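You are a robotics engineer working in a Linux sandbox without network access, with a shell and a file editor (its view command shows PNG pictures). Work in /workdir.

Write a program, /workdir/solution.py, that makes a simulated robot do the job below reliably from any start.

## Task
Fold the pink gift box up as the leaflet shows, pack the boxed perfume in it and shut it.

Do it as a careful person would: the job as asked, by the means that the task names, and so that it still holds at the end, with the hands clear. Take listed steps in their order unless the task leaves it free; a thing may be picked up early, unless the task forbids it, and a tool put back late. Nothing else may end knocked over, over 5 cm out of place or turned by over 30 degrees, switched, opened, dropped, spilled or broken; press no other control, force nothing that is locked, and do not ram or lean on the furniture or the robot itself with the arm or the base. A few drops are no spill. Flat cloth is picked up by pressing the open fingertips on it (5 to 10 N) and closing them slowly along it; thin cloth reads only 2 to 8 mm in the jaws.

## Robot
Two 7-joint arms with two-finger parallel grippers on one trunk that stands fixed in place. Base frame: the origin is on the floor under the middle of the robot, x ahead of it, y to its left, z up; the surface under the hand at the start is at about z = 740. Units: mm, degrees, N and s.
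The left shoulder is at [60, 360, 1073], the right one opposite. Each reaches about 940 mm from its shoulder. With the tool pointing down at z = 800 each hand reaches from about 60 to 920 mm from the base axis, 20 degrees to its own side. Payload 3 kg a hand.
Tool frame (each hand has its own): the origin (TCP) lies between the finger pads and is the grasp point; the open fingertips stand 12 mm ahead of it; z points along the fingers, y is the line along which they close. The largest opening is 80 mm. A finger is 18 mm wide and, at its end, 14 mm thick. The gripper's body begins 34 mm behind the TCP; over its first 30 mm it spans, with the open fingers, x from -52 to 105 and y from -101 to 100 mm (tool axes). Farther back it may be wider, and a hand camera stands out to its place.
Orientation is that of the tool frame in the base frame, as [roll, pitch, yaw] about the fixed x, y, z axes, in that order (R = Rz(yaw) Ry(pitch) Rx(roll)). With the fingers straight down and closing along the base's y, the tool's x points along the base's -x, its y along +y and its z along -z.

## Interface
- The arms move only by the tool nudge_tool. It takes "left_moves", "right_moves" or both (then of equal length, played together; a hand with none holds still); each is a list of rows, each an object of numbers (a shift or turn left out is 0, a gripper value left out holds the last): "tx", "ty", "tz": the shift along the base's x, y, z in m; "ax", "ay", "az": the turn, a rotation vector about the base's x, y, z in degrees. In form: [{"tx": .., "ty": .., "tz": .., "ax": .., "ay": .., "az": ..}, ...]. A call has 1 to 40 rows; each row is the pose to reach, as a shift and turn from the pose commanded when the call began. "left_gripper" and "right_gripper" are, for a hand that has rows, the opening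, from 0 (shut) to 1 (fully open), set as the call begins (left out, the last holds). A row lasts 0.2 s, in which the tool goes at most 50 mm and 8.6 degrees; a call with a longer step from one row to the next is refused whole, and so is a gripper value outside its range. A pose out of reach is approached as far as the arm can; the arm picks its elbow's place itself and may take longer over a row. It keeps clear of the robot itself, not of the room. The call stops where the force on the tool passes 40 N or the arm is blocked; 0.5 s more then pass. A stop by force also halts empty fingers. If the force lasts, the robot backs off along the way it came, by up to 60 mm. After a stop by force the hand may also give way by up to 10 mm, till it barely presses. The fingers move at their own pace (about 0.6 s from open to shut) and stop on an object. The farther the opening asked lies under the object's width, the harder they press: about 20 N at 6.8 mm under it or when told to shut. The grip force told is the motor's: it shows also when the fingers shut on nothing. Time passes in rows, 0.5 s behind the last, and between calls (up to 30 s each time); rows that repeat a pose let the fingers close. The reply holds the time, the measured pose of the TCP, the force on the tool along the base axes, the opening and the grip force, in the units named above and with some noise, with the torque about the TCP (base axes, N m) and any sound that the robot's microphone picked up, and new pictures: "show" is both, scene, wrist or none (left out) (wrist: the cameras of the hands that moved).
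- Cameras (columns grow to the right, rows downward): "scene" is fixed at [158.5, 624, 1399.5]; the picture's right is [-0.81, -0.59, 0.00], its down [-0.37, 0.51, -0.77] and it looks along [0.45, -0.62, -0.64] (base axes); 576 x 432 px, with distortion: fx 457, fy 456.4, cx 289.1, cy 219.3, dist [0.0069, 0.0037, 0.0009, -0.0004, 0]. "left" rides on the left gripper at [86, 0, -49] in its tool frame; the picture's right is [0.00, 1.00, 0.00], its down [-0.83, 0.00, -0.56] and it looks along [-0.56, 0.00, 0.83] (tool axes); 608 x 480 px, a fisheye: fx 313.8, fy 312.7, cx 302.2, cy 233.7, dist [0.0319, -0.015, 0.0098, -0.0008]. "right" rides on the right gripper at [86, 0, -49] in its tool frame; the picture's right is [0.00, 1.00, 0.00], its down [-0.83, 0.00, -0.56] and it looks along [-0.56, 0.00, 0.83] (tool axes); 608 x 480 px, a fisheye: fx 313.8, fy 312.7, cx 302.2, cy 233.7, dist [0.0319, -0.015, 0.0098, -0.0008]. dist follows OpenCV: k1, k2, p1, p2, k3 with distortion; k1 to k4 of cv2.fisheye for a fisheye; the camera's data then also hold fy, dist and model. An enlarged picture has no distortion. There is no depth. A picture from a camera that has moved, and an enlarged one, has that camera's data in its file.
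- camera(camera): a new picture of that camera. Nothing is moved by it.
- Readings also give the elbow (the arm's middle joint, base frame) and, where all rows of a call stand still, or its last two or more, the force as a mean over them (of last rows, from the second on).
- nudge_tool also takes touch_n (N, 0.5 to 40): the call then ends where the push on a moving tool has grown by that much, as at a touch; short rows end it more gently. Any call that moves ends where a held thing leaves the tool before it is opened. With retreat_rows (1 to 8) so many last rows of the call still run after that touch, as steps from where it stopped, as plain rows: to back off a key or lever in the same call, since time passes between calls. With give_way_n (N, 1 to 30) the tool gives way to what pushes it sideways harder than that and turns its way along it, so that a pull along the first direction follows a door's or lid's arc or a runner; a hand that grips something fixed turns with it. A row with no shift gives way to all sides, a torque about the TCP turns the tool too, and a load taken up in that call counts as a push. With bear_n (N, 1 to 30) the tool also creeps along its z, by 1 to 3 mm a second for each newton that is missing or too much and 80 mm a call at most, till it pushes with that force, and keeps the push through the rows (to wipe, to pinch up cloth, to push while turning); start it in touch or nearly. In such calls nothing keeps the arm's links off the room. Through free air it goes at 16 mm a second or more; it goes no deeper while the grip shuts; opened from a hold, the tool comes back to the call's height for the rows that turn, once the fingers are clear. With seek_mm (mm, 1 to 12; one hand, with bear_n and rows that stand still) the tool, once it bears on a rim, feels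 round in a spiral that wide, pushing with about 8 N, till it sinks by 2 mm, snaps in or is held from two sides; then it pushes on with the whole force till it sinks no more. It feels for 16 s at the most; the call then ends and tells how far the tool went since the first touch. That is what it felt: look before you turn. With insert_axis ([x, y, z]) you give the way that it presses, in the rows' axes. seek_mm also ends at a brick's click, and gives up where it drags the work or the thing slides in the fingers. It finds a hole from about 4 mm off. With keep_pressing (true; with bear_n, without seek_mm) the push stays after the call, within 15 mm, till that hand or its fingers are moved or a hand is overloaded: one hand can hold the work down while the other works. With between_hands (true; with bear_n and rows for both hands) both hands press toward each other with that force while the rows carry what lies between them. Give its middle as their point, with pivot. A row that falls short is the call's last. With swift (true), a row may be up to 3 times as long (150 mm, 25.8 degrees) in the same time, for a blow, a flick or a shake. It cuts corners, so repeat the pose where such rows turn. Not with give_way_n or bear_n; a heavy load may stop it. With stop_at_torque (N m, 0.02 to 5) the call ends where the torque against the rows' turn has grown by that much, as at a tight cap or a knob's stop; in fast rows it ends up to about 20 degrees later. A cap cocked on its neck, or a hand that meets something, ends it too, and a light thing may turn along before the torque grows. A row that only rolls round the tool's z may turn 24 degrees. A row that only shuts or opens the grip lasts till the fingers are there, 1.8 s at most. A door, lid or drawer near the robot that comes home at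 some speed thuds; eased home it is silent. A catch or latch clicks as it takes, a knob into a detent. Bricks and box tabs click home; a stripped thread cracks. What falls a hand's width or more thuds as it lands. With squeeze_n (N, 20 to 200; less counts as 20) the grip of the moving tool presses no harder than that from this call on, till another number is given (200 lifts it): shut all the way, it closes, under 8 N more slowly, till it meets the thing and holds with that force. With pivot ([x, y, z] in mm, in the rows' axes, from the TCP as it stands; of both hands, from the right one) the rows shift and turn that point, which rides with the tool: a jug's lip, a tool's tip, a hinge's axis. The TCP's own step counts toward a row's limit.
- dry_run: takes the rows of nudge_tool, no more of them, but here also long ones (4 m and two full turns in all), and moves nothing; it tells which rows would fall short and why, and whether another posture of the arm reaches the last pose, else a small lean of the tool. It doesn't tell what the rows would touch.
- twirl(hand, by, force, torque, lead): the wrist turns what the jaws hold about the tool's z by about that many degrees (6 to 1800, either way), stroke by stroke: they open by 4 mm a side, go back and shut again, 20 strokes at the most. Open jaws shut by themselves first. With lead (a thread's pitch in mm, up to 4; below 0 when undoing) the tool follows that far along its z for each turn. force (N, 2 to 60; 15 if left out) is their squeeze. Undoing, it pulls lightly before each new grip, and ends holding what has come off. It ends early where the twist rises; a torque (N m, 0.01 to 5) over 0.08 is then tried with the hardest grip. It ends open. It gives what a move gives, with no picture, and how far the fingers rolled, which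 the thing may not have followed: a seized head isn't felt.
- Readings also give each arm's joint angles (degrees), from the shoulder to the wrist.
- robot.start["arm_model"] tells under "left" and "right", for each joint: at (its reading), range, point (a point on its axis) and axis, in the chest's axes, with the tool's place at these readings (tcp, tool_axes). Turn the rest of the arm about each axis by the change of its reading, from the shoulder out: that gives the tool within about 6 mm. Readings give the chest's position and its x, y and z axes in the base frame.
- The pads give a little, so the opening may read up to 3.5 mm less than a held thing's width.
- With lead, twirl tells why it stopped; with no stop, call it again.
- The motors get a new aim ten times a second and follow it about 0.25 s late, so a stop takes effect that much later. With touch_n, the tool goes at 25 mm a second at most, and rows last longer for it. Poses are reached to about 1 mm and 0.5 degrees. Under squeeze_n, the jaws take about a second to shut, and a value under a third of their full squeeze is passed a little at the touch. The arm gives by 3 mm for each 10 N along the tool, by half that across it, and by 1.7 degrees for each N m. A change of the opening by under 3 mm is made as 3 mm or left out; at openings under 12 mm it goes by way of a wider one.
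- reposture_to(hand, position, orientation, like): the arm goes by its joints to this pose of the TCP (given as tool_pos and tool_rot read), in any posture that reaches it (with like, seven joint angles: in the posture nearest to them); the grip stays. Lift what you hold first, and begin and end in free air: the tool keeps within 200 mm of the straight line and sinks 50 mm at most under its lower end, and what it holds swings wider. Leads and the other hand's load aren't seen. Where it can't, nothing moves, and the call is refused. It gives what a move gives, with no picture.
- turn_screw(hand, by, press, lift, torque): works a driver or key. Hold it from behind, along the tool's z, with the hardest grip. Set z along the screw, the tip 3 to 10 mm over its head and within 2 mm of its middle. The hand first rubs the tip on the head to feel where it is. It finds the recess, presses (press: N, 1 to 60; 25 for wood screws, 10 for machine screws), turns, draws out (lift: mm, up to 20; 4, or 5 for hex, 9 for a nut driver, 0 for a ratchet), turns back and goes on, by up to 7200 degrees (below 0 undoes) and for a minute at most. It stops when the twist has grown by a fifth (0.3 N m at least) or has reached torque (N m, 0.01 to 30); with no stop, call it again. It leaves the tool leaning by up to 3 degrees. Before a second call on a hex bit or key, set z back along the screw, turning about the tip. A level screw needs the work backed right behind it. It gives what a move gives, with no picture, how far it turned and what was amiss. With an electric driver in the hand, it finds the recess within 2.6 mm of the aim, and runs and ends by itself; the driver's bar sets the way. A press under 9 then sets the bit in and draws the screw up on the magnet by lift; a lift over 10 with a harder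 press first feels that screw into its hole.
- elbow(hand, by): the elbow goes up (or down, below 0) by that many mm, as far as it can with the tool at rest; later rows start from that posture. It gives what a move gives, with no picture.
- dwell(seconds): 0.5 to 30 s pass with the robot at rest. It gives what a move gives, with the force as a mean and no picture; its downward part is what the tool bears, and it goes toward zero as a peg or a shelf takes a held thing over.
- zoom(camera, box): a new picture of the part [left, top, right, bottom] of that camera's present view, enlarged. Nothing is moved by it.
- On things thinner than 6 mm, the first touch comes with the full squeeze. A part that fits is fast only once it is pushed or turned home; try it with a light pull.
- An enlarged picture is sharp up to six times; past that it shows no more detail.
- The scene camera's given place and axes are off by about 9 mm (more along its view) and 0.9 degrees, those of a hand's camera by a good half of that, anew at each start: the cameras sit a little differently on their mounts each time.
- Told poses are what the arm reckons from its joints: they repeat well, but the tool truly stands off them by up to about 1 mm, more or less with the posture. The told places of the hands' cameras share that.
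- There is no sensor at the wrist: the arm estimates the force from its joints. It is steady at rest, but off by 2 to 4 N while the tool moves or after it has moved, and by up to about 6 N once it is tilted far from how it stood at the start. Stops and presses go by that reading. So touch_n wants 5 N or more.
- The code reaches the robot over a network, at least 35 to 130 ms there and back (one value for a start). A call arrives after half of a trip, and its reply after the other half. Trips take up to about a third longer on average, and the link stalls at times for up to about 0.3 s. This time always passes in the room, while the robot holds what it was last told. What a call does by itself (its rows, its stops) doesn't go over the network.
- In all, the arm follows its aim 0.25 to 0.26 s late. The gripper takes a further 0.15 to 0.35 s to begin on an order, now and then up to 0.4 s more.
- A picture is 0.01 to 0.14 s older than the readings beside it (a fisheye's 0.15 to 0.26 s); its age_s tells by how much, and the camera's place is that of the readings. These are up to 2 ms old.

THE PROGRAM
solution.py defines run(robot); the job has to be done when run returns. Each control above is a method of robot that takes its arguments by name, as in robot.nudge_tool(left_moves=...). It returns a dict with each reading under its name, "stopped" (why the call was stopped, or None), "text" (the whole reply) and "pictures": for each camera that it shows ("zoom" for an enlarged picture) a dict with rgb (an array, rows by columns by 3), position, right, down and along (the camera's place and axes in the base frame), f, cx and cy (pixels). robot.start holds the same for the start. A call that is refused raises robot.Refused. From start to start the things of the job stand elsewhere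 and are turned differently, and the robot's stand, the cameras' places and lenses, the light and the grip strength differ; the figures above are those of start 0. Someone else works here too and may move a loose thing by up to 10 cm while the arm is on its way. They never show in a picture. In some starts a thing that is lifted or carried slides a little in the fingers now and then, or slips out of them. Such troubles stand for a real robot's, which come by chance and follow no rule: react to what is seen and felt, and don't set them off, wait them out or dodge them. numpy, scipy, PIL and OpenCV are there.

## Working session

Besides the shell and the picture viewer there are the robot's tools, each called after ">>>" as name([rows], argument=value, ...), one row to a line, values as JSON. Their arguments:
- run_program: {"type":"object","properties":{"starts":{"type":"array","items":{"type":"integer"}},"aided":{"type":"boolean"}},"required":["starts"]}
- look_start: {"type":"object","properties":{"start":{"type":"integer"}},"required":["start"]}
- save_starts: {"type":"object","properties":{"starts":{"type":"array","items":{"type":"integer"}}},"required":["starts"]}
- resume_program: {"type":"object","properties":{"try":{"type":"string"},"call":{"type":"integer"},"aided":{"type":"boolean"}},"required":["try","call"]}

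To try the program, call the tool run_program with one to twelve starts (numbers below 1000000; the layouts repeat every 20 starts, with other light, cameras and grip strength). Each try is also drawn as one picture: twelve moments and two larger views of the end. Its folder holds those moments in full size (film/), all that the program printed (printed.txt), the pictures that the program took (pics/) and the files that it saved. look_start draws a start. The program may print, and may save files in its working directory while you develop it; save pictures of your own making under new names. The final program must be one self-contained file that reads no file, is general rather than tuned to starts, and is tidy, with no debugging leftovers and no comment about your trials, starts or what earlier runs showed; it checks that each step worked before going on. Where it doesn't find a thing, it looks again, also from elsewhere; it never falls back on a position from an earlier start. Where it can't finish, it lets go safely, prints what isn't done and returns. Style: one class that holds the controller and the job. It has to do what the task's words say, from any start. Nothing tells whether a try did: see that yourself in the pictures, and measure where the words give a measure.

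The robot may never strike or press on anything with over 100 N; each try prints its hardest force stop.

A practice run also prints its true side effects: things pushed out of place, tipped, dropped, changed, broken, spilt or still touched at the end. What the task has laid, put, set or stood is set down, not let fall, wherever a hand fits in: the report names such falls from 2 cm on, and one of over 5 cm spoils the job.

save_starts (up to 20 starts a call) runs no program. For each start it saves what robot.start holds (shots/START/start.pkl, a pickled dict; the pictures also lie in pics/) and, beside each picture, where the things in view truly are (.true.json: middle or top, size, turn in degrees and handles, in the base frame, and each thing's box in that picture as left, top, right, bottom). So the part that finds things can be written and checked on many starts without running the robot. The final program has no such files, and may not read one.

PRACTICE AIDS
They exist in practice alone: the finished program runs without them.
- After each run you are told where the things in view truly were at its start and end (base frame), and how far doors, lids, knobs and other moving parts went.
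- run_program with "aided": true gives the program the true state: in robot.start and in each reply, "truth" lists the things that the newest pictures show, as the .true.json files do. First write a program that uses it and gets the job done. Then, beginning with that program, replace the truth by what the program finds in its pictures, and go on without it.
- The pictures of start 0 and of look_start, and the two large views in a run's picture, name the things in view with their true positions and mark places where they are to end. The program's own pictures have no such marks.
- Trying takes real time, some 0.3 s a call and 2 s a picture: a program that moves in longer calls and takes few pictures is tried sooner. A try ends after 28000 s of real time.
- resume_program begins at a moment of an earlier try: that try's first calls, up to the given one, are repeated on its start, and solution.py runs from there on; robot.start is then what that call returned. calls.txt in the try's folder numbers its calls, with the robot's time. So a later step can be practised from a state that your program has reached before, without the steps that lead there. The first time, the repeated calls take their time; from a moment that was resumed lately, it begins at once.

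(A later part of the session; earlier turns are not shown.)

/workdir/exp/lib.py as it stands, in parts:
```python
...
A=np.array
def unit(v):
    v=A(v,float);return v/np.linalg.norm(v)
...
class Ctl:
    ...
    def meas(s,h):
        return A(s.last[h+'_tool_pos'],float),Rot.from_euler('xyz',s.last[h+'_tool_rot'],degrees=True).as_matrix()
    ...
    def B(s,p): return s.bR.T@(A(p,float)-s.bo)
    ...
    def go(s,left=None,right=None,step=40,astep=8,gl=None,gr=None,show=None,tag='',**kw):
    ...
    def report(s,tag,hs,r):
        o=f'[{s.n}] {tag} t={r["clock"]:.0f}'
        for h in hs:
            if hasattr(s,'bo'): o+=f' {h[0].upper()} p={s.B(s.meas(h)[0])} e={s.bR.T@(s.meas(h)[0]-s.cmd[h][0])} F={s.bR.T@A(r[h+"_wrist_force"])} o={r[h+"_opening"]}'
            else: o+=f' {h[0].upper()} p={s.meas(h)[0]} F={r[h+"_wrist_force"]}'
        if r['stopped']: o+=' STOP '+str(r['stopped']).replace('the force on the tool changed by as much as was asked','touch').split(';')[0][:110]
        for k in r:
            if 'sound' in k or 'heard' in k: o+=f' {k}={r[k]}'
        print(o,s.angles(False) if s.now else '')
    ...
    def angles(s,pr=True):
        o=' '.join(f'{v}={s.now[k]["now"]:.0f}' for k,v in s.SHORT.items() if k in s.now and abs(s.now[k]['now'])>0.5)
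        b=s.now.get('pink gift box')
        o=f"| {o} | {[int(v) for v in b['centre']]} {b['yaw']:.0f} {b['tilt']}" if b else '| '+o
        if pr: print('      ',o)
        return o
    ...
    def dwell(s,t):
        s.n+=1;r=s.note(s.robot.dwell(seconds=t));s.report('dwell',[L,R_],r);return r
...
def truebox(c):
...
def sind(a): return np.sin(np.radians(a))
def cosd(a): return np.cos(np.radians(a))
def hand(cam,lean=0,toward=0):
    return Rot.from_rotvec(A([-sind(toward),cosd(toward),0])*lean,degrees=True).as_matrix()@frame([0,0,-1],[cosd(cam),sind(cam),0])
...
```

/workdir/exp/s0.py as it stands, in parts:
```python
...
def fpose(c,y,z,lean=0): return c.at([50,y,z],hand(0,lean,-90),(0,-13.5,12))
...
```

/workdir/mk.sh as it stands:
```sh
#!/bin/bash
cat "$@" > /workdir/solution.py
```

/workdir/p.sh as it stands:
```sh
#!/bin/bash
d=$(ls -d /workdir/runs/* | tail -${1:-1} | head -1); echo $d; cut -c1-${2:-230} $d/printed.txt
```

View /workdir/runs/013_start0/film.png

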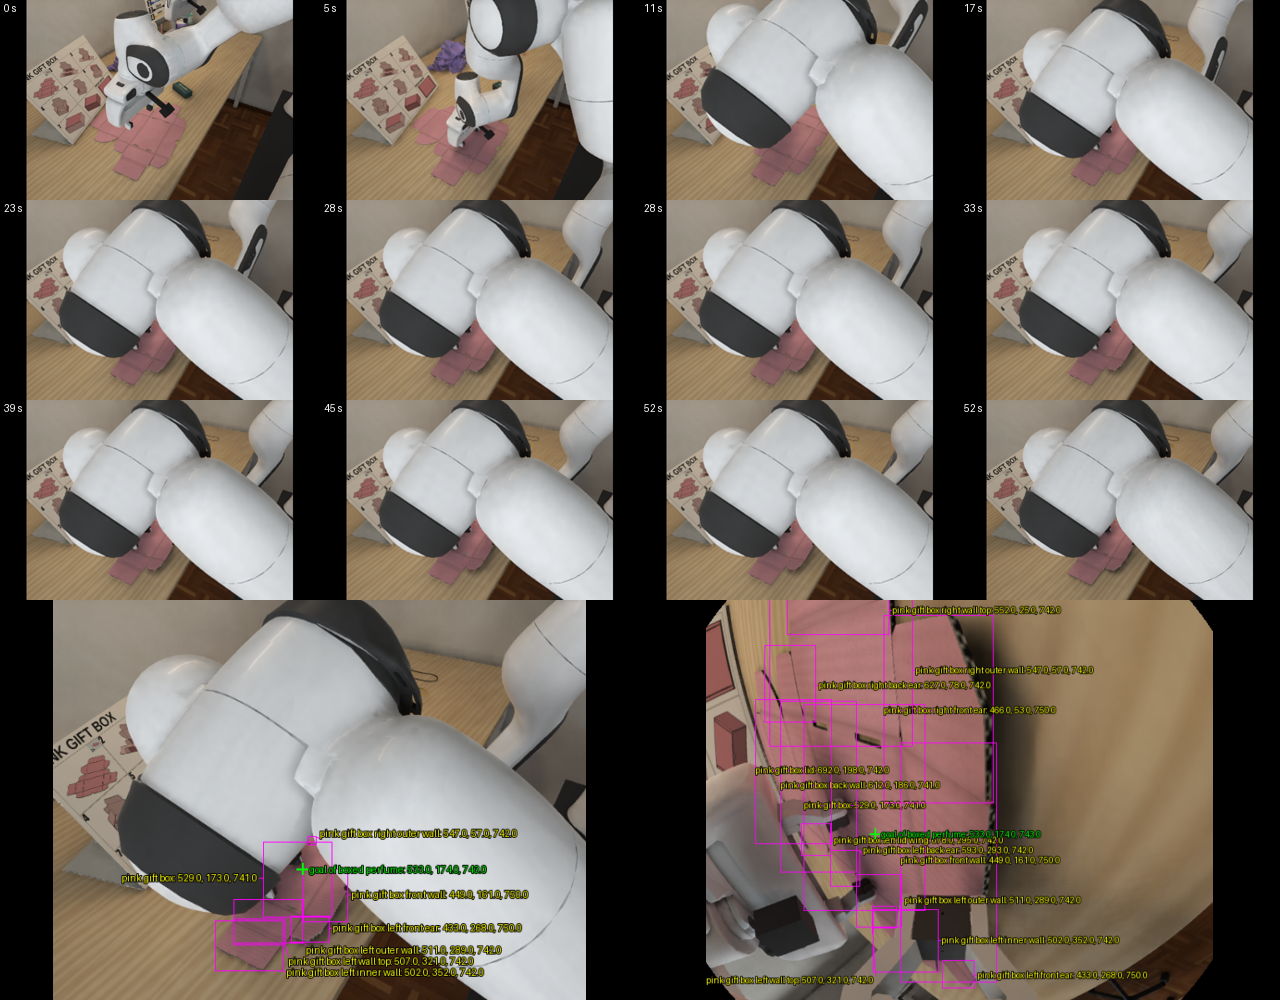

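```bash
cd /workdir && cat > exp/e10.py <<'E'
def under(c,b,r=48):
    return fpose(c,-54-r*cosd(b)-1.5*sind(b),1.5+r*sind(b)-1.5*cosd(b),min(36,max(0,(b-12)*1.5)))
def run(robot):
    c=Ctl(robot);truebox(c)
    c.go(right=[fpose(c,-116,z) for z in (2,0.6)],tag=None)
    for y in (-112.3,-111,-109.5,-108,-106):
        c.go(right=[fpose(c,y,0.6)]*2,tag=f'push {y}');o=c.bo.copy();bR=c.bR.copy();print('     ',truebox(c),A(c.last['left_wrist_force']));c.bo=o;c.bR=bR
    c.go(right=[fpose(c,-116,0.6)],tag='back');print(truebox(c))
    for k in range(3):
        c.go(right=[fpose(c,-116,z) for z in (8,2,0.6)]+[fpose(c,-109.5,0.6)]*3,tag='pre')
        for aa in ([5,12],[22,32],[42]):
            c.go(right=[fpose(c,-54-55.5*cosd(a),0.6+55.5*sind(a)) for a in aa],tag='lift')
        ok=c.now['front wall']['now']>35
        c.go(right=[fpose(c,-122,28)],tag='off');print(truebox(c))
        if ok: break
    c.go(right=[fpose(c,-120,4),under(c,5,52)],tag=None);a=5
    for top in (55,75,95,105,115):
        c.go(right=[under(c,b,52 if b<40 else 48) for b in np.linspace(a,top,(top-a)//10+2)],step=15,tag=f'fold {top}')
        a=max(17,top-55)
        c.go(right=[under(c,b) for b in np.linspace(top,a,5)],step=20,tag='off')
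E
./mk.sh exp/lib.py exp/s0.py exp/e10.py; python3 - <<'E'
import re
s=open('/workdir/exp/lib.py').read()
s=s.replace("""o+=f' {h[0].upper()} p={s.B(s.meas(h)[0])} e={s.bR.T@(s.meas(h)[0]-s.cmd[h][0])} F={s.bR.T@A(r[h+"_wrist_force"])} o={r[h+"_opening"]}'""",
"""o+=f' {h[0].upper()} p={fm(s.B(s.meas(h)[0]),0)} e={fm(s.bR.T@(s.meas(h)[0]-s.cmd[h][0]))} F={fm(s.bR.T@A(r[h+"_wrist_force"]),0)} o={r[h+"_opening"]:.0f}'""")
s=s.replace("def unit(v):","def fm(v,n=1): return ','.join(f'{x+0:.{n}f}' for x in v)\ndef unit(v):",1)
s=s.replace("""{[int(v) for v in b['centre']]}""","""{fm(b['centre'],0)}""")
open('/workdir/exp/lib.py','w').write(s)
E
./mk.sh exp/lib.py exp/s0.py exp/e10.py
```

```text
(no output)
```

>>> resume_program(try="013_start0", call=8, aided=true)

```text
start 0: the program ran to its end; ended at 59 s after 33 calls; force stops 0; side effects: gift box is still touched; gift box front is still touched; picture: runs/014_start0/film.png
truly, at the start (base frame, mm): pink gift box middle [532.0, 153.0, 741.0], turned -80.0 degrees; boxed perfume middle [581.0, -165.0, 756.0], turned 160.0 degrees; pink gift box inside top [536.0, 154.0, 743.0], turned -80.0 degrees; pink gift box left wall top middle [505.0, 301.0, 741.0], turned to 0.0 degrees (shut 90.0, open 0.0); pink gift box left outer wall middle [511.0, 269.0, 741.0], turned to -0.0 degrees (shut 90.0, open 0.0); pink gift box left front ear middle [432.0, 245.0, 741.0], turned to -0.0 degrees (shut 90.0, open 0.0); pink gift box left inner wall middle [499.0, 332.0, 741.0], turned to 0.0 degrees (shut 90.0, open 0.0); pink gift box left back ear middle [593.0, 275.0, 741.0], turned to 0.0 degrees (shut 90.0, open 0.0); pink gift box front wall middle [451.0, 138.0, 741.0], turned to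 0.0 degrees (shut 90.0, open 0.0); pink gift box back wall middle [614.0, 168.0, 741.0], turned to -0.0 degrees (shut 90.0, open 0.0); pink gift box left lid wing middle [677.0, 280.0, 741.0], turned to 0.0 degrees (shut 90.0, open 0.0); pink gift box lid middle [694.0, 183.0, 741.0], turned to -0.0 degrees (shut 90.0, open 0.0); pink gift box right front ear middle [472.0, 32.0, 741.0], turned to -0.0 degrees (shut 90.0, open 0.0); pink gift box right outer wall middle [553.0, 38.0, 741.0], turned to -0.0 degrees (shut 90.0, open 0.0); pink gift box right back ear middle [632.0, 61.0, 741.0], turned to 0.0 degrees (shut 90.0, open 0.0); pink gift box right wall top middle [559.0, 6.0, 741.0], turned to 0.0 degrees (shut 90.0, open 0.0)
truly, at the end (base frame, mm): pink gift box middle [519.0, 169.0, 741.0], turned -82.0 degrees; boxed perfume middle [581.0, -165.0, 756.0], turned 160.0 degrees; pink gift box inside top [523.0, 170.0, 743.0], turned -82.0 degrees; pink gift box front wall middle [452.0, 160.0, 766.0], turned to 60.3 degrees (shut 90.0, open 0.0); pink gift box back wall middle [601.0, 181.0, 742.0], turned to 0.0 degrees (shut 90.0, open 0.0); pink gift box right front ear middle [467.0, 52.0, 766.0], turned to 0.0 degrees (shut 90.0, open 0.0); pink gift box left outer wall middle [503.0, 285.0, 742.0], turned to 0.6 degrees (shut 90.0, open 0.0); pink gift box left back ear middle [585.0, 288.0, 742.0], turned to 0.0 degrees (shut 90.0, open 0.0); pink gift box left wall top middle [498.0, 317.0, 742.0], turned to -0.0 degrees (shut 90.0, open 0.0); pink gift box left front ear middle [437.0, 267.0, 766.0], turned to 0.0 degrees (shut 90.0, open 0.0); pink gift box right outer wall middle [535.0, 53.0, 742.0], turned to 0.5 degrees (shut 90.0,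 open 0.0); pink gift box lid middle [682.0, 192.0, 742.0], turned to 0.0 degrees (shut 90.0, open 0.0); pink gift box right wall top middle [540.0, 21.0, 742.0], turned to -0.0 degrees (shut 90.0, open 0.0); pink gift box right back ear middle [615.0, 73.0, 742.0], turned to 0.0 degrees (shut 90.0, open 0.0); pink gift box left lid wing middle [669.0, 289.0, 742.0], turned to 0.0 degrees (shut 90.0, open 0.0); pink gift box left inner wall middle [494.0, 349.0, 742.0], turned to -0.0 degrees (shut 90.0, open 0.0)
truly, parts that move: pink gift box left wall top turns from 90 (shut) to 0 (open) degrees: 0 at the start, 0 to 0 on the way, -0 at the end; pink gift box left outer wall turns from 90 (shut) to 0 (open) degrees: -0 at the start, -0 to 0.6 on the way, 0.6 at the end; pink gift box left front ear turns from 90 (shut) to 0 (open) degrees: -0 at the start, -0 to -0 on the way, 0 at the end; pink gift box left inner wall turns from 90 (shut) to 0 (open) degrees: 0 at the start, 0 to 0 on the way, -0 at the end; pink gift box left back ear turns from 90 (shut) to 0 (open) degrees: 0 at the start, 0 to 0 on the way, 0 at the end; pink gift box front wall turns from 90 (shut) to 0 (open) degrees: 0 at the start, 0 to 113.5 on the way, 60.3 at the end; pink gift box back wall turns from 90 (shut) to 0 (open) degrees: -0 at the start, -0 to 2.6 on the way, 0 at the end; pink gift box left lid wing turns from 90 (shut) to 0 (open) degrees: 0 at the start, 0 to 0 on the way, 0 at the end
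83. ] [-3.6  0.6 18.8]
[6] push -106 t=21 R p=50,-122,13 e=0.1,-2.1,0.0 F=1,-8,-0 o=0 |  | 517,169,741 -83 0
      [516.7 169.5 -82.8] [-1.5  1.2 16.7]
[7] back t=22 R p=50,-129,13 e=0.3,0.2,0.6 F=0,-1,-2 o=0 |  | 517,169,741 -83 0
[516.7 169.5 -82.8]
[8] pre t=24 R p=50,-125,12 e=-0.2,-1.9,-0.2 F=1,-4,1 o=0 |  | 517,169,741 -83 0
[9] lift t=25 R p=50,-124,22 e=0.1,-2.3,-2.3 F=-0,-4,-4 o=0 | F=9 | 517,169,742 -83 0
[10] lift t=26 R p=50,-115,43 e=-0.2,-0.5,0.9 F=1,-1,-0 o=0 |  | 517,169,741 -83 0
[11] lift t=27 R p=50,-108,50 e=0.1,0.6,0.3 F=1,1,-1 o=0 |  | 517,169,741 -83 0
[12] off t=27 R p=50,-135,40 e=0.5,0.8,0.1 F=-0,0,1 o=0 |  | 517,169,741 -83 0
[517.  169.2 -82.7]
[13] pre t=29 R p=50,-125,13 e=-0.4,-1.8,0.4 F=1,-6,2 o=0 |  | 517,169,741 -83 0
[14] lift t=30 R p=50,-122,25 e=-0.0,-0.2,0.5 F=-0,-1,-0 o=0 |  | 517,169,741 -82 0
[15] lift t=31 R p=50,-115,43 e=-0.0,-0.2,0.7 F=-1,-1,0 o=0 |  | 517,169,741 -82 0
[16] lift t=32 R p=49,-109,50 e=-0.7,0.0,0.2 F=-2,0,-2 o=0 |  | 517,169,741 -82 0
[17] off t=33 R p=51,-135,40 e=0.7,0.2,0.1 F=-0,-2,-1 o=0 |  | 517,169,741 -82 0
[517.4 169.2 -82.5]
[18] pre t=34 R p=50,-125,13 e=0.1,-2.0,0.5 F=0,-5,2 o=0 |  | 517,169,741 -82 0
[19] lift t=35 R p=50,-124,22 e=0.2,-2.3,-2.2 F=-0,-4,-1 o=0 | F=9 | 517,169,742 -82 0
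[20] lift t=36 R p=51,-118,40 e=0.8,-3.8,-2.0 F=4,-9,-2 o=0 | F=20 B=3 lo=1 | 519,169,744 -82 3
[21] lift t=37 R p=51,-111,49 e=0.7,-2.5,-1.1 F=3,-8,-2 o=0 | F=38 lo=1 | 519,169,741 -82 0
[22] off t=38 R p=51,-136,40 e=0.5,-0.0,-0.3 F=-2,-1,-0 o=0 | F=13 lo=1 | 519,169,741 -82 0
[519.  169.4 -82.3]
[24] fold 55 t=41 R p=49,-102,43 e=-0.6,-1.4,1.1 F=2,-4,0 o=0 | F=54 lo=1 | 519,169,741 -82 0
[25] off t=43 R p=50,-118,25 e=-0.5,-2.4,0.7 F=0,-7,3 o=0 | F=26 lo=1 | 519,169,741 -82 0
[26] fold 75 t=46 R p=49,-88,50 e=-1.3,-2.3,0.8 F=1,-4,-0 o=0 | F=71 lo=1 | 519,169,741 -82 0
[27] off t=48 R p=50,-115,26 e=-0.2,0.3,0.2 F=-1,-1,-0 o=0 | F=34 lo=1 | 519,169,741 -82 0
[28] fold 95 t=50 R p=50,-71,52 e=-0.4,-1.3,0.7 F=-1,-4,-3 o=0 | F=92 lo=1 | 519,169,742 -82 0
[29] off t=52 R p=50,-109,33 e=-0.1,0.5,0.3 F=1,1,-1 o=0 | F=45 lo=1 | 519,169,741 -82 0
[30] fold 105 t=54 R p=50,-62,50 e=-0.0,-0.8,0.5 F=2,-3,-1 o=0 | F=103 lo=1 | 519,169,741 -82 0
[31] off t=56 R p=50,-103,40 e=-0.3,0.7,0.7 F=1,0,-2 o=0 | F=51 lo=1 | 519,169,741 -82 0
[32] fold 115 t=58 R p=50,-53,48 e=-0.1,-0.2,0.4 F=2,-4,-1 o=0 | F=114 lo=1 | 519,169,741 -82 0
[33] off t=59 R p=50,-97,44 e=0.2,0.6,0.1 F=1,0,-1 o=0 | F=60 lo=1 | 519,169,741 -82 0
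```

```bash
cd /workdir && ./p.sh | head -13
```

```text
/workdir/runs/014_start0
[2] push -112.3 t=18 R p=50,-126,13 e=0.4,-0.4,0.5 F=-2,-2,-1 o=0 |  | 514,169,741 -83 0
      [514.1 169.1 -83. ] [-6.5  1.4 17.6]
[3] push -111 t=19 R p=50,-125,13 e=0.2,-0.3,0.3 F=-0,-3,-2 o=0 |  | 514,169,741 -83 0
      [514.2 169.  -83. ] [-6.7  1.8 17.7]
[4] push -109.5 t=20 R p=50,-124,13 e=0.2,-0.9,0.2 F=-0,-4,-1 o=0 |  | 515,169,741 -83 0
      [515.2 169.  -83. ] [-4.3  0.8 16.6]
[5] push -108 t=20 R p=50,-124,13 e=0.2,-2.2,0.2 F=0,-6,-1 o=0 |  | 515,169,741 -83 0
      [515.2 169.  -83. ] [-3.6  0.6 18.8]
[6] push -106 t=21 R p=50,-122,13 e=0.1,-2.1,0.0 F=1,-8,-0 o=0 |  | 517,169,741 -83 0
      [516.7 169.5 -82.8] [-1.5  1.2 16.7]
[7] back t=22 R p=50,-129,13 e=0.3,0.2,0.6 F=0,-1,-2 o=0 |  | 517,169,741 -83 0
[516.7 169.5 -82.8]
```

```bash
cd /workdir && cat > exp/e11.py <<'E'
def run(robot):
    c=Ctl(robot);truebox(c)
    R=hand(-90,20,-90)
    def P(b,r=46): return c.at([50,-54-r*cosd(b)-1.5*sind(b),1.5+r*sind(b)-1.5*cosd(b)],R,(-8.7 if b<150 else 0,0,12))
    c.go(right=[fpose(c,-130,60,20),c.at([50,-125,60],R),P(40)],tag='turn');a=40
    for top,hold in ((115,0),(115,6),(130,0),(145,0),(160,0),(172,0),(172,5)):
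        c.go(right=[P(b) for b in np.linspace(a,top,(top-a)//12+2)],step=20,tag=f'fold {top}')
        if hold: c.go(right=[P(top)]*(5*hold),tag='held')
        a=top-80
        c.go(right=[P(b) for b in np.linspace(top,a,7)],step=20,tag='off')
    c.dwell(5)
E
./mk.sh exp/lib.py exp/s0.py exp/e11.py
```

```text
(no output)
```

>>> resume_program(try="014_start0", call=33, aided=true)

```text
start 0: the program ran to its end; ended at 95 s after 18 calls; force stops 1, the hardest at 40 N; side effects: gift box is still touched; picture: runs/015_start0/film.png
truly, at the start (base frame, mm): pink gift box middle [532.0, 153.0, 741.0], turned -80.0 degrees; boxed perfume middle [581.0, -165.0, 756.0], turned 160.0 degrees; pink gift box inside top [536.0, 154.0, 743.0], turned -80.0 degrees; pink gift box left wall top middle [505.0, 301.0, 741.0], turned to 0.0 degrees (shut 90.0, open 0.0); pink gift box left outer wall middle [511.0, 269.0, 741.0], turned to -0.0 degrees (shut 90.0, open 0.0); pink gift box left front ear middle [432.0, 245.0, 741.0], turned to -0.0 degrees (shut 90.0, open 0.0); pink gift box left inner wall middle [499.0, 332.0, 741.0], turned to 0.0 degrees (shut 90.0, open 0.0); pink gift box left back ear middle [593.0, 275.0, 741.0], turned to 0.0 degrees (shut 90.0, open 0.0); pink gift box front wall middle [451.0, 138.0, 741.0], turned to 0.0 degrees (shut 90.0, open 0.0); pink gift box back wall middle [614.0, 168.0, 741.0], turned to -0.0 degrees (shut 90.0, open 0.0); pink gift box left lid wing middle [677.0, 280.0, 741.0], turned to 0.0 degrees (shut 90.0, open 0.0); pink gift box lid middle [694.0, 183.0, 741.0], turned to -0.0 degrees (shut 90.0, open 0.0); pink gift box right front ear middle [472.0, 32.0, 741.0], turned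 to -0.0 degrees (shut 90.0, open 0.0); pink gift box right outer wall middle [553.0, 38.0, 741.0], turned to -0.0 degrees (shut 90.0, open 0.0); pink gift box right back ear middle [632.0, 61.0, 741.0], turned to 0.0 degrees (shut 90.0, open 0.0); pink gift box right wall top middle [559.0, 6.0, 741.0], turned to 0.0 degrees (shut 90.0, open 0.0)
truly, at the end (base frame, mm): pink gift box middle [520.0, 169.0, 741.0], turned -82.0 degrees; boxed perfume middle [581.0, -165.0, 756.0], turned 160.0 degrees; pink gift box inside top [524.0, 170.0, 743.0], turned -82.0 degrees; pink gift box back wall middle [602.0, 181.0, 741.0], turned to -0.0 degrees (shut 90.0, open 0.0); pink gift box front wall middle [440.0, 158.0, 750.0], turned to 17.5 degrees (shut 90.0, open 0.0); pink gift box right front ear middle [456.0, 50.0, 750.0], turned to 0.0 degrees (shut 90.0, open 0.0); pink gift box left outer wall middle [504.0, 285.0, 742.0], turned to 0.5 degrees (shut 90.0, open 0.0); pink gift box left back ear middle [586.0, 288.0, 742.0], turned to 0.0 degrees (shut 90.0, open 0.0); pink gift box right outer wall middle [537.0, 53.0, 742.0], turned to 0.4 degrees (shut 90.0, open 0.0); pink gift box left wall top middle [499.0, 317.0, 742.0], turned to -0.0 degrees (shut 90.0, open 0.0); pink gift box right wall top middle [541.0, 21.0, 742.0], turned to -0.0 degrees (shut 90.0, open 0.0); pink gift box left front ear middle [425.0, 265.0, 750.0], turned to 0.0 degrees (shut 90.0, open 0.0); pink gift box lid middle [683.0, 192.0, 741.0], turned to 0.0 degrees (shut 90.0, open 0.0); pink gift box right back ear middle [616.0, 73.0, 742.0], turned to 0.0 degrees (shut 90.0, open 0.0); pink gift box left lid wing middle [670.0, 290.0, 742.0], turned to 0.0 degrees (shut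 90.0, open 0.0); pink gift box left inner wall middle [494.0, 349.0, 742.0], turned to -0.0 degrees (shut 90.0, open 0.0)
truly, parts that move: pink gift box left wall top turns from 90 (shut) to 0 (open) degrees: 0 at the start, 0 to 0 on the way, -0 at the end; pink gift box left outer wall turns from 90 (shut) to 0 (open) degrees: -0 at the start, -0 to 0.6 on the way, 0.5 at the end; pink gift box left front ear turns from 90 (shut) to 0 (open) degrees: -0 at the start, -0 to -0 on the way, 0 at the end; pink gift box left inner wall turns from 90 (shut) to 0 (open) degrees: 0 at the start, 0 to 0 on the way, -0 at the end; pink gift box left back ear turns from 90 (shut) to 0 (open) degrees: 0 at the start, 0 to 0 on the way, 0 at the end; pink gift box front wall turns from 90 (shut) to 0 (open) degrees: 0 at the start, 0 to 53.6 on the way, 17.5 at the end; pink gift box back wall turns from 90 (shut) to 0 (open) degrees: -0 at the start, -0 to 2.6 on the way, -0 at the end; pink gift box left lid wing turns from 90 (shut) to 0 (open) degrees: 0 at the start, 0 to 0 on the way, 0 at the end
[1] turn t=47 R p=51,-102,40 e=0.0,0.0,0.0 F=1,-1,-1 o=0 STOP stopped in row 16 (left hand): the force on the tool passed its limit at 40 N (the readings are from after the | F=21 lo=1 | 520,169,741 -82 0
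[2] fold 115 t=49 R p=50,-49,51 e=0.1,-0.9,-1.0 F=1,-1,1 o=0 | F=21 lo=1 | 520,169,741 -82 0
[3] off t=51 R p=51,-106,34 e=0.5,-0.8,-0.9 F=-0,-1,1 o=0 | F=17 lo=1 | 520,169,742 -82 0
[4] fold 115 t=54 R p=50,-49,52 e=-0.1,-0.4,-0.5 F=-0,-0,0 o=0 | F=18 lo=1 | 520,169,741 -82 0
[5] held t=60 R p=50,-49,52 e=0.0,-0.5,-0.4 F=-0,-0,-0 o=0 | F=18 lo=1 | 520,169,741 -82 0
[6] off t=62 R p=51,-106,34 e=0.7,-1.0,-0.6 F=1,-1,0 o=0 | F=18 lo=1 | 520,169,742 -82 0
[7] fold 130 t=64 R p=50,-39,45 e=0.1,-0.7,-0.6 F=-0,-1,-2 o=0 | F=18 | 520,169,741 -82 0
[8] off t=66 R p=50,-97,44 e=-0.0,-0.3,-0.4 F=0,0,-1 o=0 | F=18 | 520,169,741 -82 0
[9] fold 145 t=69 R p=51,-30,37 e=0.6,-0.3,-0.3 F=-1,-1,-1 o=0 | F=18 | 520,169,741 -82 0
[10] off t=71 R p=51,-87,50 e=0.5,-0.3,-0.9 F=-0,1,0 o=0 | F=18 | 520,169,741 -82 0
[11] fold 160 t=73 R p=50,-17,29 e=-0.4,-1.2,-0.9 F=-0,0,-2 o=0 | F=18 | 520,169,742 -82 0
[12] off t=75 R p=51,-76,54 e=0.8,-0.1,-0.6 F=0,1,1 o=0 | F=18 | 520,169,741 -82 0
[13] fold 172 t=77 R p=50,-13,20 e=-0.3,-0.6,-0.7 F=1,2,2 o=0 | F=18 | 520,169,741 -82 0
[14] off t=79 R p=50,-67,55 e=-0.1,-0.5,-0.8 F=-0,1,-1 o=0 | F=18 | 520,169,742 -82 0
[15] fold 172 t=82 R p=50,-13,20 e=0.3,-0.6,-0.6 F=-1,-1,0 o=0 | F=18 | 520,169,741 -82 0
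[16] held t=87 R p=50,-14,20 e=0.3,-0.8,-0.5 F=-1,-1,0 o=0 | F=18 | 520,169,741 -82 0
[17] off t=89 R p=51,-68,56 e=0.6,-1.3,-0.3 F=-1,-1,-1 o=0 | F=18 | 520,169,742 -82 0
[18] dwell t=95 L p=-30,30,18 e=-0.1,0.4,0.3 F=1,-1,-1 o=80 R p=51,-67,55 e=0.5,-1.2,-0.5 F=-1,-1,-1 o=0 | F=18 | 520,169,741 -82 0
```

>>> resume_program(try="014_start0", call=41, aided=true)

```text
start 0: the program ran to its end; ended at 111 s after 18 calls; force stops 1, the hardest at 40 N; side effects: gift box is still touched; picture: runs/016_start0/film.png
truly, at the start (base frame, mm): pink gift box middle [532.0, 153.0, 741.0], turned -80.0 degrees; boxed perfume middle [581.0, -165.0, 756.0], turned 160.0 degrees; pink gift box inside top [536.0, 154.0, 743.0], turned -80.0 degrees; pink gift box left wall top middle [505.0, 301.0, 741.0], turned to 0.0 degrees (shut 90.0, open 0.0); pink gift box left outer wall middle [511.0, 269.0, 741.0], turned to -0.0 degrees (shut 90.0, open 0.0); pink gift box left front ear middle [432.0, 245.0, 741.0], turned to -0.0 degrees (shut 90.0, open 0.0); pink gift box left inner wall middle [499.0, 332.0, 741.0], turned to 0.0 degrees (shut 90.0, open 0.0); pink gift box left back ear middle [593.0, 275.0, 741.0], turned to 0.0 degrees (shut 90.0, open 0.0); pink gift box front wall middle [451.0, 138.0, 741.0], turned to 0.0 degrees (shut 90.0, open 0.0); pink gift box back wall middle [614.0, 168.0, 741.0], turned to -0.0 degrees (shut 90.0, open 0.0); pink gift box left lid wing middle [677.0, 280.0, 741.0], turned to 0.0 degrees (shut 90.0, open 0.0); pink gift box lid middle [694.0, 183.0, 741.0], turned to -0.0 degrees (shut 90.0, open 0.0); pink gift box right front ear middle [472.0, 32.0, 741.0], turned to -0.0 degrees (shut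 90.0, open 0.0); pink gift box right outer wall middle [553.0, 38.0, 741.0], turned to -0.0 degrees (shut 90.0, open 0.0); pink gift box right back ear middle [632.0, 61.0, 741.0], turned to 0.0 degrees (shut 90.0, open 0.0); pink gift box right wall top middle [559.0, 6.0, 741.0], turned to 0.0 degrees (shut 90.0, open 0.0)
truly, at the end (base frame, mm): pink gift box middle [543.0, 176.0, 741.0], turned -76.0 degrees; boxed perfume middle [581.0, -165.0, 756.0], turned 160.0 degrees; pink gift box inside top [547.0, 177.0, 743.0], turned -76.0 degrees; pink gift box front wall middle [489.0, 162.0, 770.0], turned to 86.3 degrees (shut 90.0, open 0.0); pink gift box right front ear middle [511.0, 56.0, 769.0], turned to -12.3 degrees (shut 90.0, open 0.0); pink gift box back wall middle [624.0, 196.0, 741.0], turned to -0.0 degrees (shut 90.0, open 0.0); pink gift box left outer wall middle [514.0, 290.0, 742.0], turned to 0.2 degrees (shut 90.0, open 0.0); pink gift box left front ear middle [458.0, 265.0, 769.0], turned to -12.3 degrees (shut 90.0, open 0.0); pink gift box left back ear middle [595.0, 301.0, 742.0], turned to 0.0 degrees (shut 90.0, open 0.0); pink gift box left wall top middle [506.0, 321.0, 742.0], turned to 0.0 degrees (shut 90.0, open 0.0); pink gift box right outer wall middle [573.0, 62.0, 742.0], turned to 0.1 degrees (shut 90.0, open 0.0); pink gift box right wall top middle [581.0, 31.0, 742.0], turned to 0.0 degrees (shut 90.0, open 0.0); pink gift box right back ear middle [650.0, 91.0, 742.0], turned to 0.2 degrees (shut 90.0, open 0.0); pink gift box left inner wall middle [498.0, 352.0, 742.0], turned to -0.0 degrees (shut 90.0, open 0.0); pink gift box lid middle [703.0, 217.0, 742.0], turned to 0.0 degrees (shut 90.0, open 0.0);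 pink gift box left lid wing middle [679.0, 312.0, 742.0], turned to 0.0 degrees (shut 90.0, open 0.0)
truly, parts that move: pink gift box left wall top turns from 90 (shut) to 0 (open) degrees: 0 at the start, 0 to 0 on the way, 0 at the end; pink gift box left outer wall turns from 90 (shut) to 0 (open) degrees: -0 at the start, -0 to 0.6 on the way, 0.2 at the end; pink gift box left front ear turns from 90 (shut) to 0 (open) degrees: -0 at the start, -27.9 to -0 on the way, -12.3 at the end; pink gift box left inner wall turns from 90 (shut) to 0 (open) degrees: 0 at the start, 0 to 0 on the way, -0 at the end; pink gift box left back ear turns from 90 (shut) to 0 (open) degrees: 0 at the start, 0 to 0 on the way, 0 at the end; pink gift box front wall turns from 90 (shut) to 0 (open) degrees: 0 at the start, 0 to 146.7 on the way, 86.3 at the end; pink gift box back wall turns from 90 (shut) to 0 (open) degrees: -0 at the start, -0 to 0.1 on the way, -0 at the end; pink gift box left lid wing turns from 90 (shut) to 0 (open) degrees: 0 at the start, 0 to 0 on the way, 0 at the end
[1] turn t=63 R p=50,-103,38 e=-0.4,-0.0,0.2 F=0,-1,-1 o=0 | F=56 lo=1 | 519,169,741 -82 0
[2] fold 115 t=65 R p=50,-49,52 e=-0.3,-1.1,0.1 F=2,-2,1 o=0 | F=114 lo=1 | 519,169,741 -82 0
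[3] off t=67 R p=50,-105,35 e=0.1,-0.5,-0.2 F=-0,2,-0 o=0 | F=59 lo=1 | 519,169,741 -82 0
[4] fold 115 t=69 R p=49,-49,53 e=-0.6,-0.8,0.5 F=1,-4,1 o=0 | F=114 lo=1 | 519,169,741 -82 0
[5] held t=76 R p=50,-49,53 e=-0.3,-0.7,0.6 F=-0,-4,2 o=0 | F=114 lo=1 | 519,169,741 -82 0
[6] off t=78 R p=50,-106,35 e=0.3,-0.7,0.2 F=-1,-0,0 o=0 | F=66 lo=1 | 519,169,741 -82 0
[7] fold 130 t=80 R p=50,-39,46 e=-0.4,-0.9,-0.0 F=1,-4,1 o=0 | F=129 | 519,169,741 -82 0
[8] off t=82 R p=50,-97,44 e=0.1,-0.4,-0.3 F=1,-2,-1 o=0 | F=70 | 519,169,741 -82 0
[9] fold 145 t=84 R p=50,-32,41 e=-0.2,-2.5,3.2 F=4,-11,6 o=0 | F=140 lfe=-9 rfe=-9 | 519,169,741 -82 0
[10] off t=86 R p=50,-87,51 e=-0.3,-0.2,0.1 F=-0,1,0 o=0 | F=74 lfe=-1 rfe=-1 | 519,169,741 -82 0
[11] fold 160 t=89 R p=47,-19,40 e=0.0,0.0,0.0 F=-0,-3,4 o=0 STOP stopped in row 9 (left hand): the force on the tool passed its limit at 40 N (the readings are from after the  | F=141 lfe=-14 rfe=-14 lo=1 | 529,172,741 -79 0
[12] off t=91 R p=51,-77,52 e=1.2,-1.6,-2.7 F=-1,-0,-0 o=0 | F=78 lfe=-7 rfe=-7 | 531,172,741 -78 0
  OFF right [-2.5  0.8  8.2] 0.8377168661125459 
[13] fold 172 t=93 R p=49,-15,29 e=-1.1,-2.4,8.2 F=4,-10,21 o=0 | F=146 lfe=-23 rfe=-23 | 538,175,741 -76 0
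[14] off t=95 R p=51,-67,52 e=1.2,-0.8,-3.4 F=-0,0,-1 o=0 | F=81 lfe=-10 rfe=-10 | 539,175,741 -76 0
[15] fold 172 t=98 R p=49,-15,26 e=-0.5,-2.5,5.6 F=3,-10,18 o=0 | F=144 lfe=-20 rfe=-20 | 543,176,741 -76 0
[16] held t=103 R p=49,-15,25 e=-0.8,-2.1,4.5 F=2,-8,16 o=0 | F=147 lfe=-28 rfe=-28 | 543,176,741 -76 0
[17] off t=105 R p=51,-68,52 e=0.9,-1.4,-3.3 F=1,-1,-1 o=0 | F=86 lfe=-12 rfe=-12 | 543,176,741 -76 0
[18] dwell t=111 L p=-30,31,17 e=-0.7,1.2,0.1 F=2,-1,1 o=80 R p=51,-67,52 e=0.9,-1.2,-3.4 F=1,0,-1 o=0 | F=86 lfe=-12 rfe=-12 | 543,176,741 -76 0
```

```bash
cd /workdir && cat > exp/e11.py <<'E'
def run(robot):
    c=Ctl(robot);truebox(c)
    R=hand(-90,20,-90)
    def P(b,r=46): return c.at([50,-54-r*cosd(b)-1.5*sind(b),1.5+r*sind(b)-1.5*cosd(b)],R,(-8.7 if b<150 else 0,0,12))
    a=40
    for top,hold in ((128,0),(128,3),(128,8),(128,16),(128,30)):
        c.go(right=[P(b) for b in np.linspace(a,top,5)],step=30,tag=f'fold {top}')
        if hold: c.dwell(hold)
        a=60
        c.go(right=[P(b) for b in np.linspace(top,a,5)],step=30,tag='off')
    c.dwell(10)
E
./mk.sh exp/lib.py exp/s0.py exp/e11.py
```

```text
(no output)
```

>>> resume_program(try="014_start0", call=41, aided=true)

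```text
start 0: the program ran to its end; ended at 147 s after 15 calls; force stops 0; side effects: gift box is still touched; picture: runs/017_start0/film.png
truly, at the start (base frame, mm): pink gift box middle [532.0, 153.0, 741.0], turned -80.0 degrees; boxed perfume middle [581.0, -165.0, 756.0], turned 160.0 degrees; pink gift box inside top [536.0, 154.0, 743.0], turned -80.0 degrees; pink gift box left wall top middle [505.0, 301.0, 741.0], turned to 0.0 degrees (shut 90.0, open 0.0); pink gift box left outer wall middle [511.0, 269.0, 741.0], turned to -0.0 degrees (shut 90.0, open 0.0); pink gift box left front ear middle [432.0, 245.0, 741.0], turned to -0.0 degrees (shut 90.0, open 0.0); pink gift box left inner wall middle [499.0, 332.0, 741.0], turned to 0.0 degrees (shut 90.0, open 0.0); pink gift box left back ear middle [593.0, 275.0, 741.0], turned to 0.0 degrees (shut 90.0, open 0.0); pink gift box front wall middle [451.0, 138.0, 741.0], turned to 0.0 degrees (shut 90.0, open 0.0); pink gift box back wall middle [614.0, 168.0, 741.0], turned to -0.0 degrees (shut 90.0, open 0.0); pink gift box left lid wing middle [677.0, 280.0, 741.0], turned to 0.0 degrees (shut 90.0, open 0.0); pink gift box lid middle [694.0, 183.0, 741.0], turned to -0.0 degrees (shut 90.0, open 0.0); pink gift box right front ear middle [472.0, 32.0, 741.0], turned to -0.0 degrees (shut 90.0, open 0.0); pink gift box right outer wall middle [553.0, 38.0, 741.0], turned to -0.0 degrees (shut 90.0, open 0.0); pink gift box right back ear middle [632.0, 61.0, 741.0], turned to 0.0 degrees (shut 90.0, open 0.0); pink gift box right wall top middle [559.0, 6.0, 741.0], turned to 0.0 degrees (shut 90.0, open 0.0)
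truly, at the end (base frame, mm): pink gift box middle [519.0, 169.0, 741.0], turned -82.0 degrees; boxed perfume middle [581.0, -165.0, 756.0], turned 160.0 degrees; pink gift box inside top [523.0, 170.0, 743.0], turned -82.0 degrees; pink gift box front wall middle [458.0, 161.0, 769.0], turned to 75.3 degrees (shut 90.0, open 0.0); pink gift box back wall middle [601.0, 180.0, 742.0], turned to 0.0 degrees (shut 90.0, open 0.0); pink gift box right front ear middle [474.0, 53.0, 768.0], turned to 0.0 degrees (shut 90.0, open 0.0); pink gift box left outer wall middle [503.0, 285.0, 742.0], turned to 0.5 degrees (shut 90.0, open 0.0); pink gift box left back ear middle [585.0, 288.0, 742.0], turned to 0.0 degrees (shut 90.0, open 0.0); pink gift box left front ear middle [444.0, 268.0, 768.0], turned to 0.0 degrees (shut 90.0, open 0.0); pink gift box right outer wall middle [535.0, 53.0, 742.0], turned to 0.5 degrees (shut 90.0, open 0.0); pink gift box left wall top middle [498.0, 317.0, 742.0], turned to -0.0 degrees (shut 90.0, open 0.0); pink gift box lid middle [682.0, 192.0, 742.0], turned to -0.0 degrees (shut 90.0, open 0.0); pink gift box right wall top middle [540.0, 21.0, 742.0], turned to -0.0 degrees (shut 90.0, open 0.0); pink gift box right back ear middle [615.0, 73.0, 742.0], turned to 0.0 degrees (shut 90.0, open 0.0); pink gift box left lid wing middle [669.0, 289.0, 742.0], turned to 0.0 degrees (shut 90.0, open 0.0); pink gift box left inner wall middle [494.0, 349.0, 742.0], turned to -0.0 degrees (shut 90.0, open 0.0)
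truly, parts that move: pink gift box left wall top turns from 90 (shut) to 0 (open) degrees: 0 at the start, 0 to 0 on the way, -0 at the end; pink gift box left outer wall turns from 90 (shut) to 0 (open) degrees: -0 at the start, -0 to 0.6 on the way, 0.5 at the end; pink gift box left front ear turns from 90 (shut) to 0 (open) degrees: -0 at the start, -0 to -0 on the way, 0 at the end; pink gift box left inner wall turns from 90 (shut) to 0 (open) degrees: 0 at the start, 0 to 0 on the way, -0 at the end; pink gift box left back ear turns from 90 (shut) to 0 (open) degrees: 0 at the start, 0 to 0 on the way, 0 at the end; pink gift box front wall turns from 90 (shut) to 0 (open) degrees: 0 at the start, 0 to 127.5 on the way, 75.3 at the end; pink gift box back wall turns from 90 (shut) to 0 (open) degrees: -0 at the start, -0 to -0 on the way, 0 at the end; pink gift box left lid wing turns from 90 (shut) to 0 (open) degrees: 0 at the start, 0 to 0 on the way, 0 at the end
[1] fold 128 t=63 R p=49,-40,48 e=-0.6,-1.0,0.9 F=-0,-5,-1 o=0 | F=127 lo=1 | 519,169,741 -82 0
[2] off t=64 R p=50,-91,49 e=-0.0,-0.1,0.0 F=-1,-0,-2 o=0 | F=64 | 519,169,741 -82 0
[3] fold 128 t=66 R p=49,-40,48 e=-0.8,-0.9,0.6 F=-0,-3,0 o=0 | F=127 | 519,169,741 -82 0
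[4] dwell t=70 L p=-29,30,17 e=0.0,0.0,0.0 F=0,1,17 o=80 R p=49,-40,47 e=-0.7,-0.4,0.3 F=-1,-4,0 o=0 | F=128 | 519,169,741 -82 0
[5] off t=71 R p=49,-91,50 e=-0.6,-0.3,0.6 F=1,0,0 o=0 | F=73 | 519,169,741 -82 0
[6] fold 128 t=73 R p=49,-40,48 e=-0.6,-0.6,0.6 F=0,-3,2 o=0 | F=127 | 519,169,741 -82 0
[7] dwell t=81 L p=-29,30,17 e=0.0,0.0,0.0 F=0,1,17 o=80 R p=49,-40,48 e=-0.6,-0.9,0.5 F=-0,-2,2 o=0 | F=127 | 519,169,741 -82 0
[8] off t=83 R p=50,-90,49 e=0.0,0.4,0.0 F=2,-0,-2 o=0 | F=75 | 519,169,741 -82 0
[9] fold 128 t=84 R p=50,-41,47 e=-0.1,-1.5,0.4 F=1,-5,1 o=0 | F=127 | 519,169,741 -82 0
[10] dwell t=101 L p=-29,30,17 e=0.1,-0.0,0.0 F=0,1,17 o=80 R p=50,-39,48 e=-0.4,-0.3,0.5 F=0,-4,-0 o=0 | F=127 | 519,169,741 -82 0
[11] off t=102 R p=50,-90,49 e=-0.1,0.1,-0.2 F=1,1,1 o=0 | F=75 | 519,169,741 -82 0
[12] fold 128 t=104 R p=50,-40,47 e=-0.3,-1.0,0.4 F=1,-4,-1 o=0 | F=127 | 519,169,741 -82 0
[13] dwell t=135 L p=-29,30,17 e=0.1,-0.0,0.0 F=0,1,17 o=80 R p=50,-40,47 e=-0.3,-1.1,0.4 F=0,-3,-1 o=0 | F=127 | 519,169,741 -82 0
[14] off t=136 R p=50,-90,49 e=0.0,0.2,0.5 F=1,1,-1 o=0 | F=75 | 519,169,741 -82 0
[15] dwell t=147 L p=-29,30,17 e=0.1,-0.0,0.0 F=0,1,17 o=80 R p=50,-91,49 e=-0.1,-0.1,0.1 F=1,0,-1 o=0 | F=75 | 519,169,741 -82 0
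```

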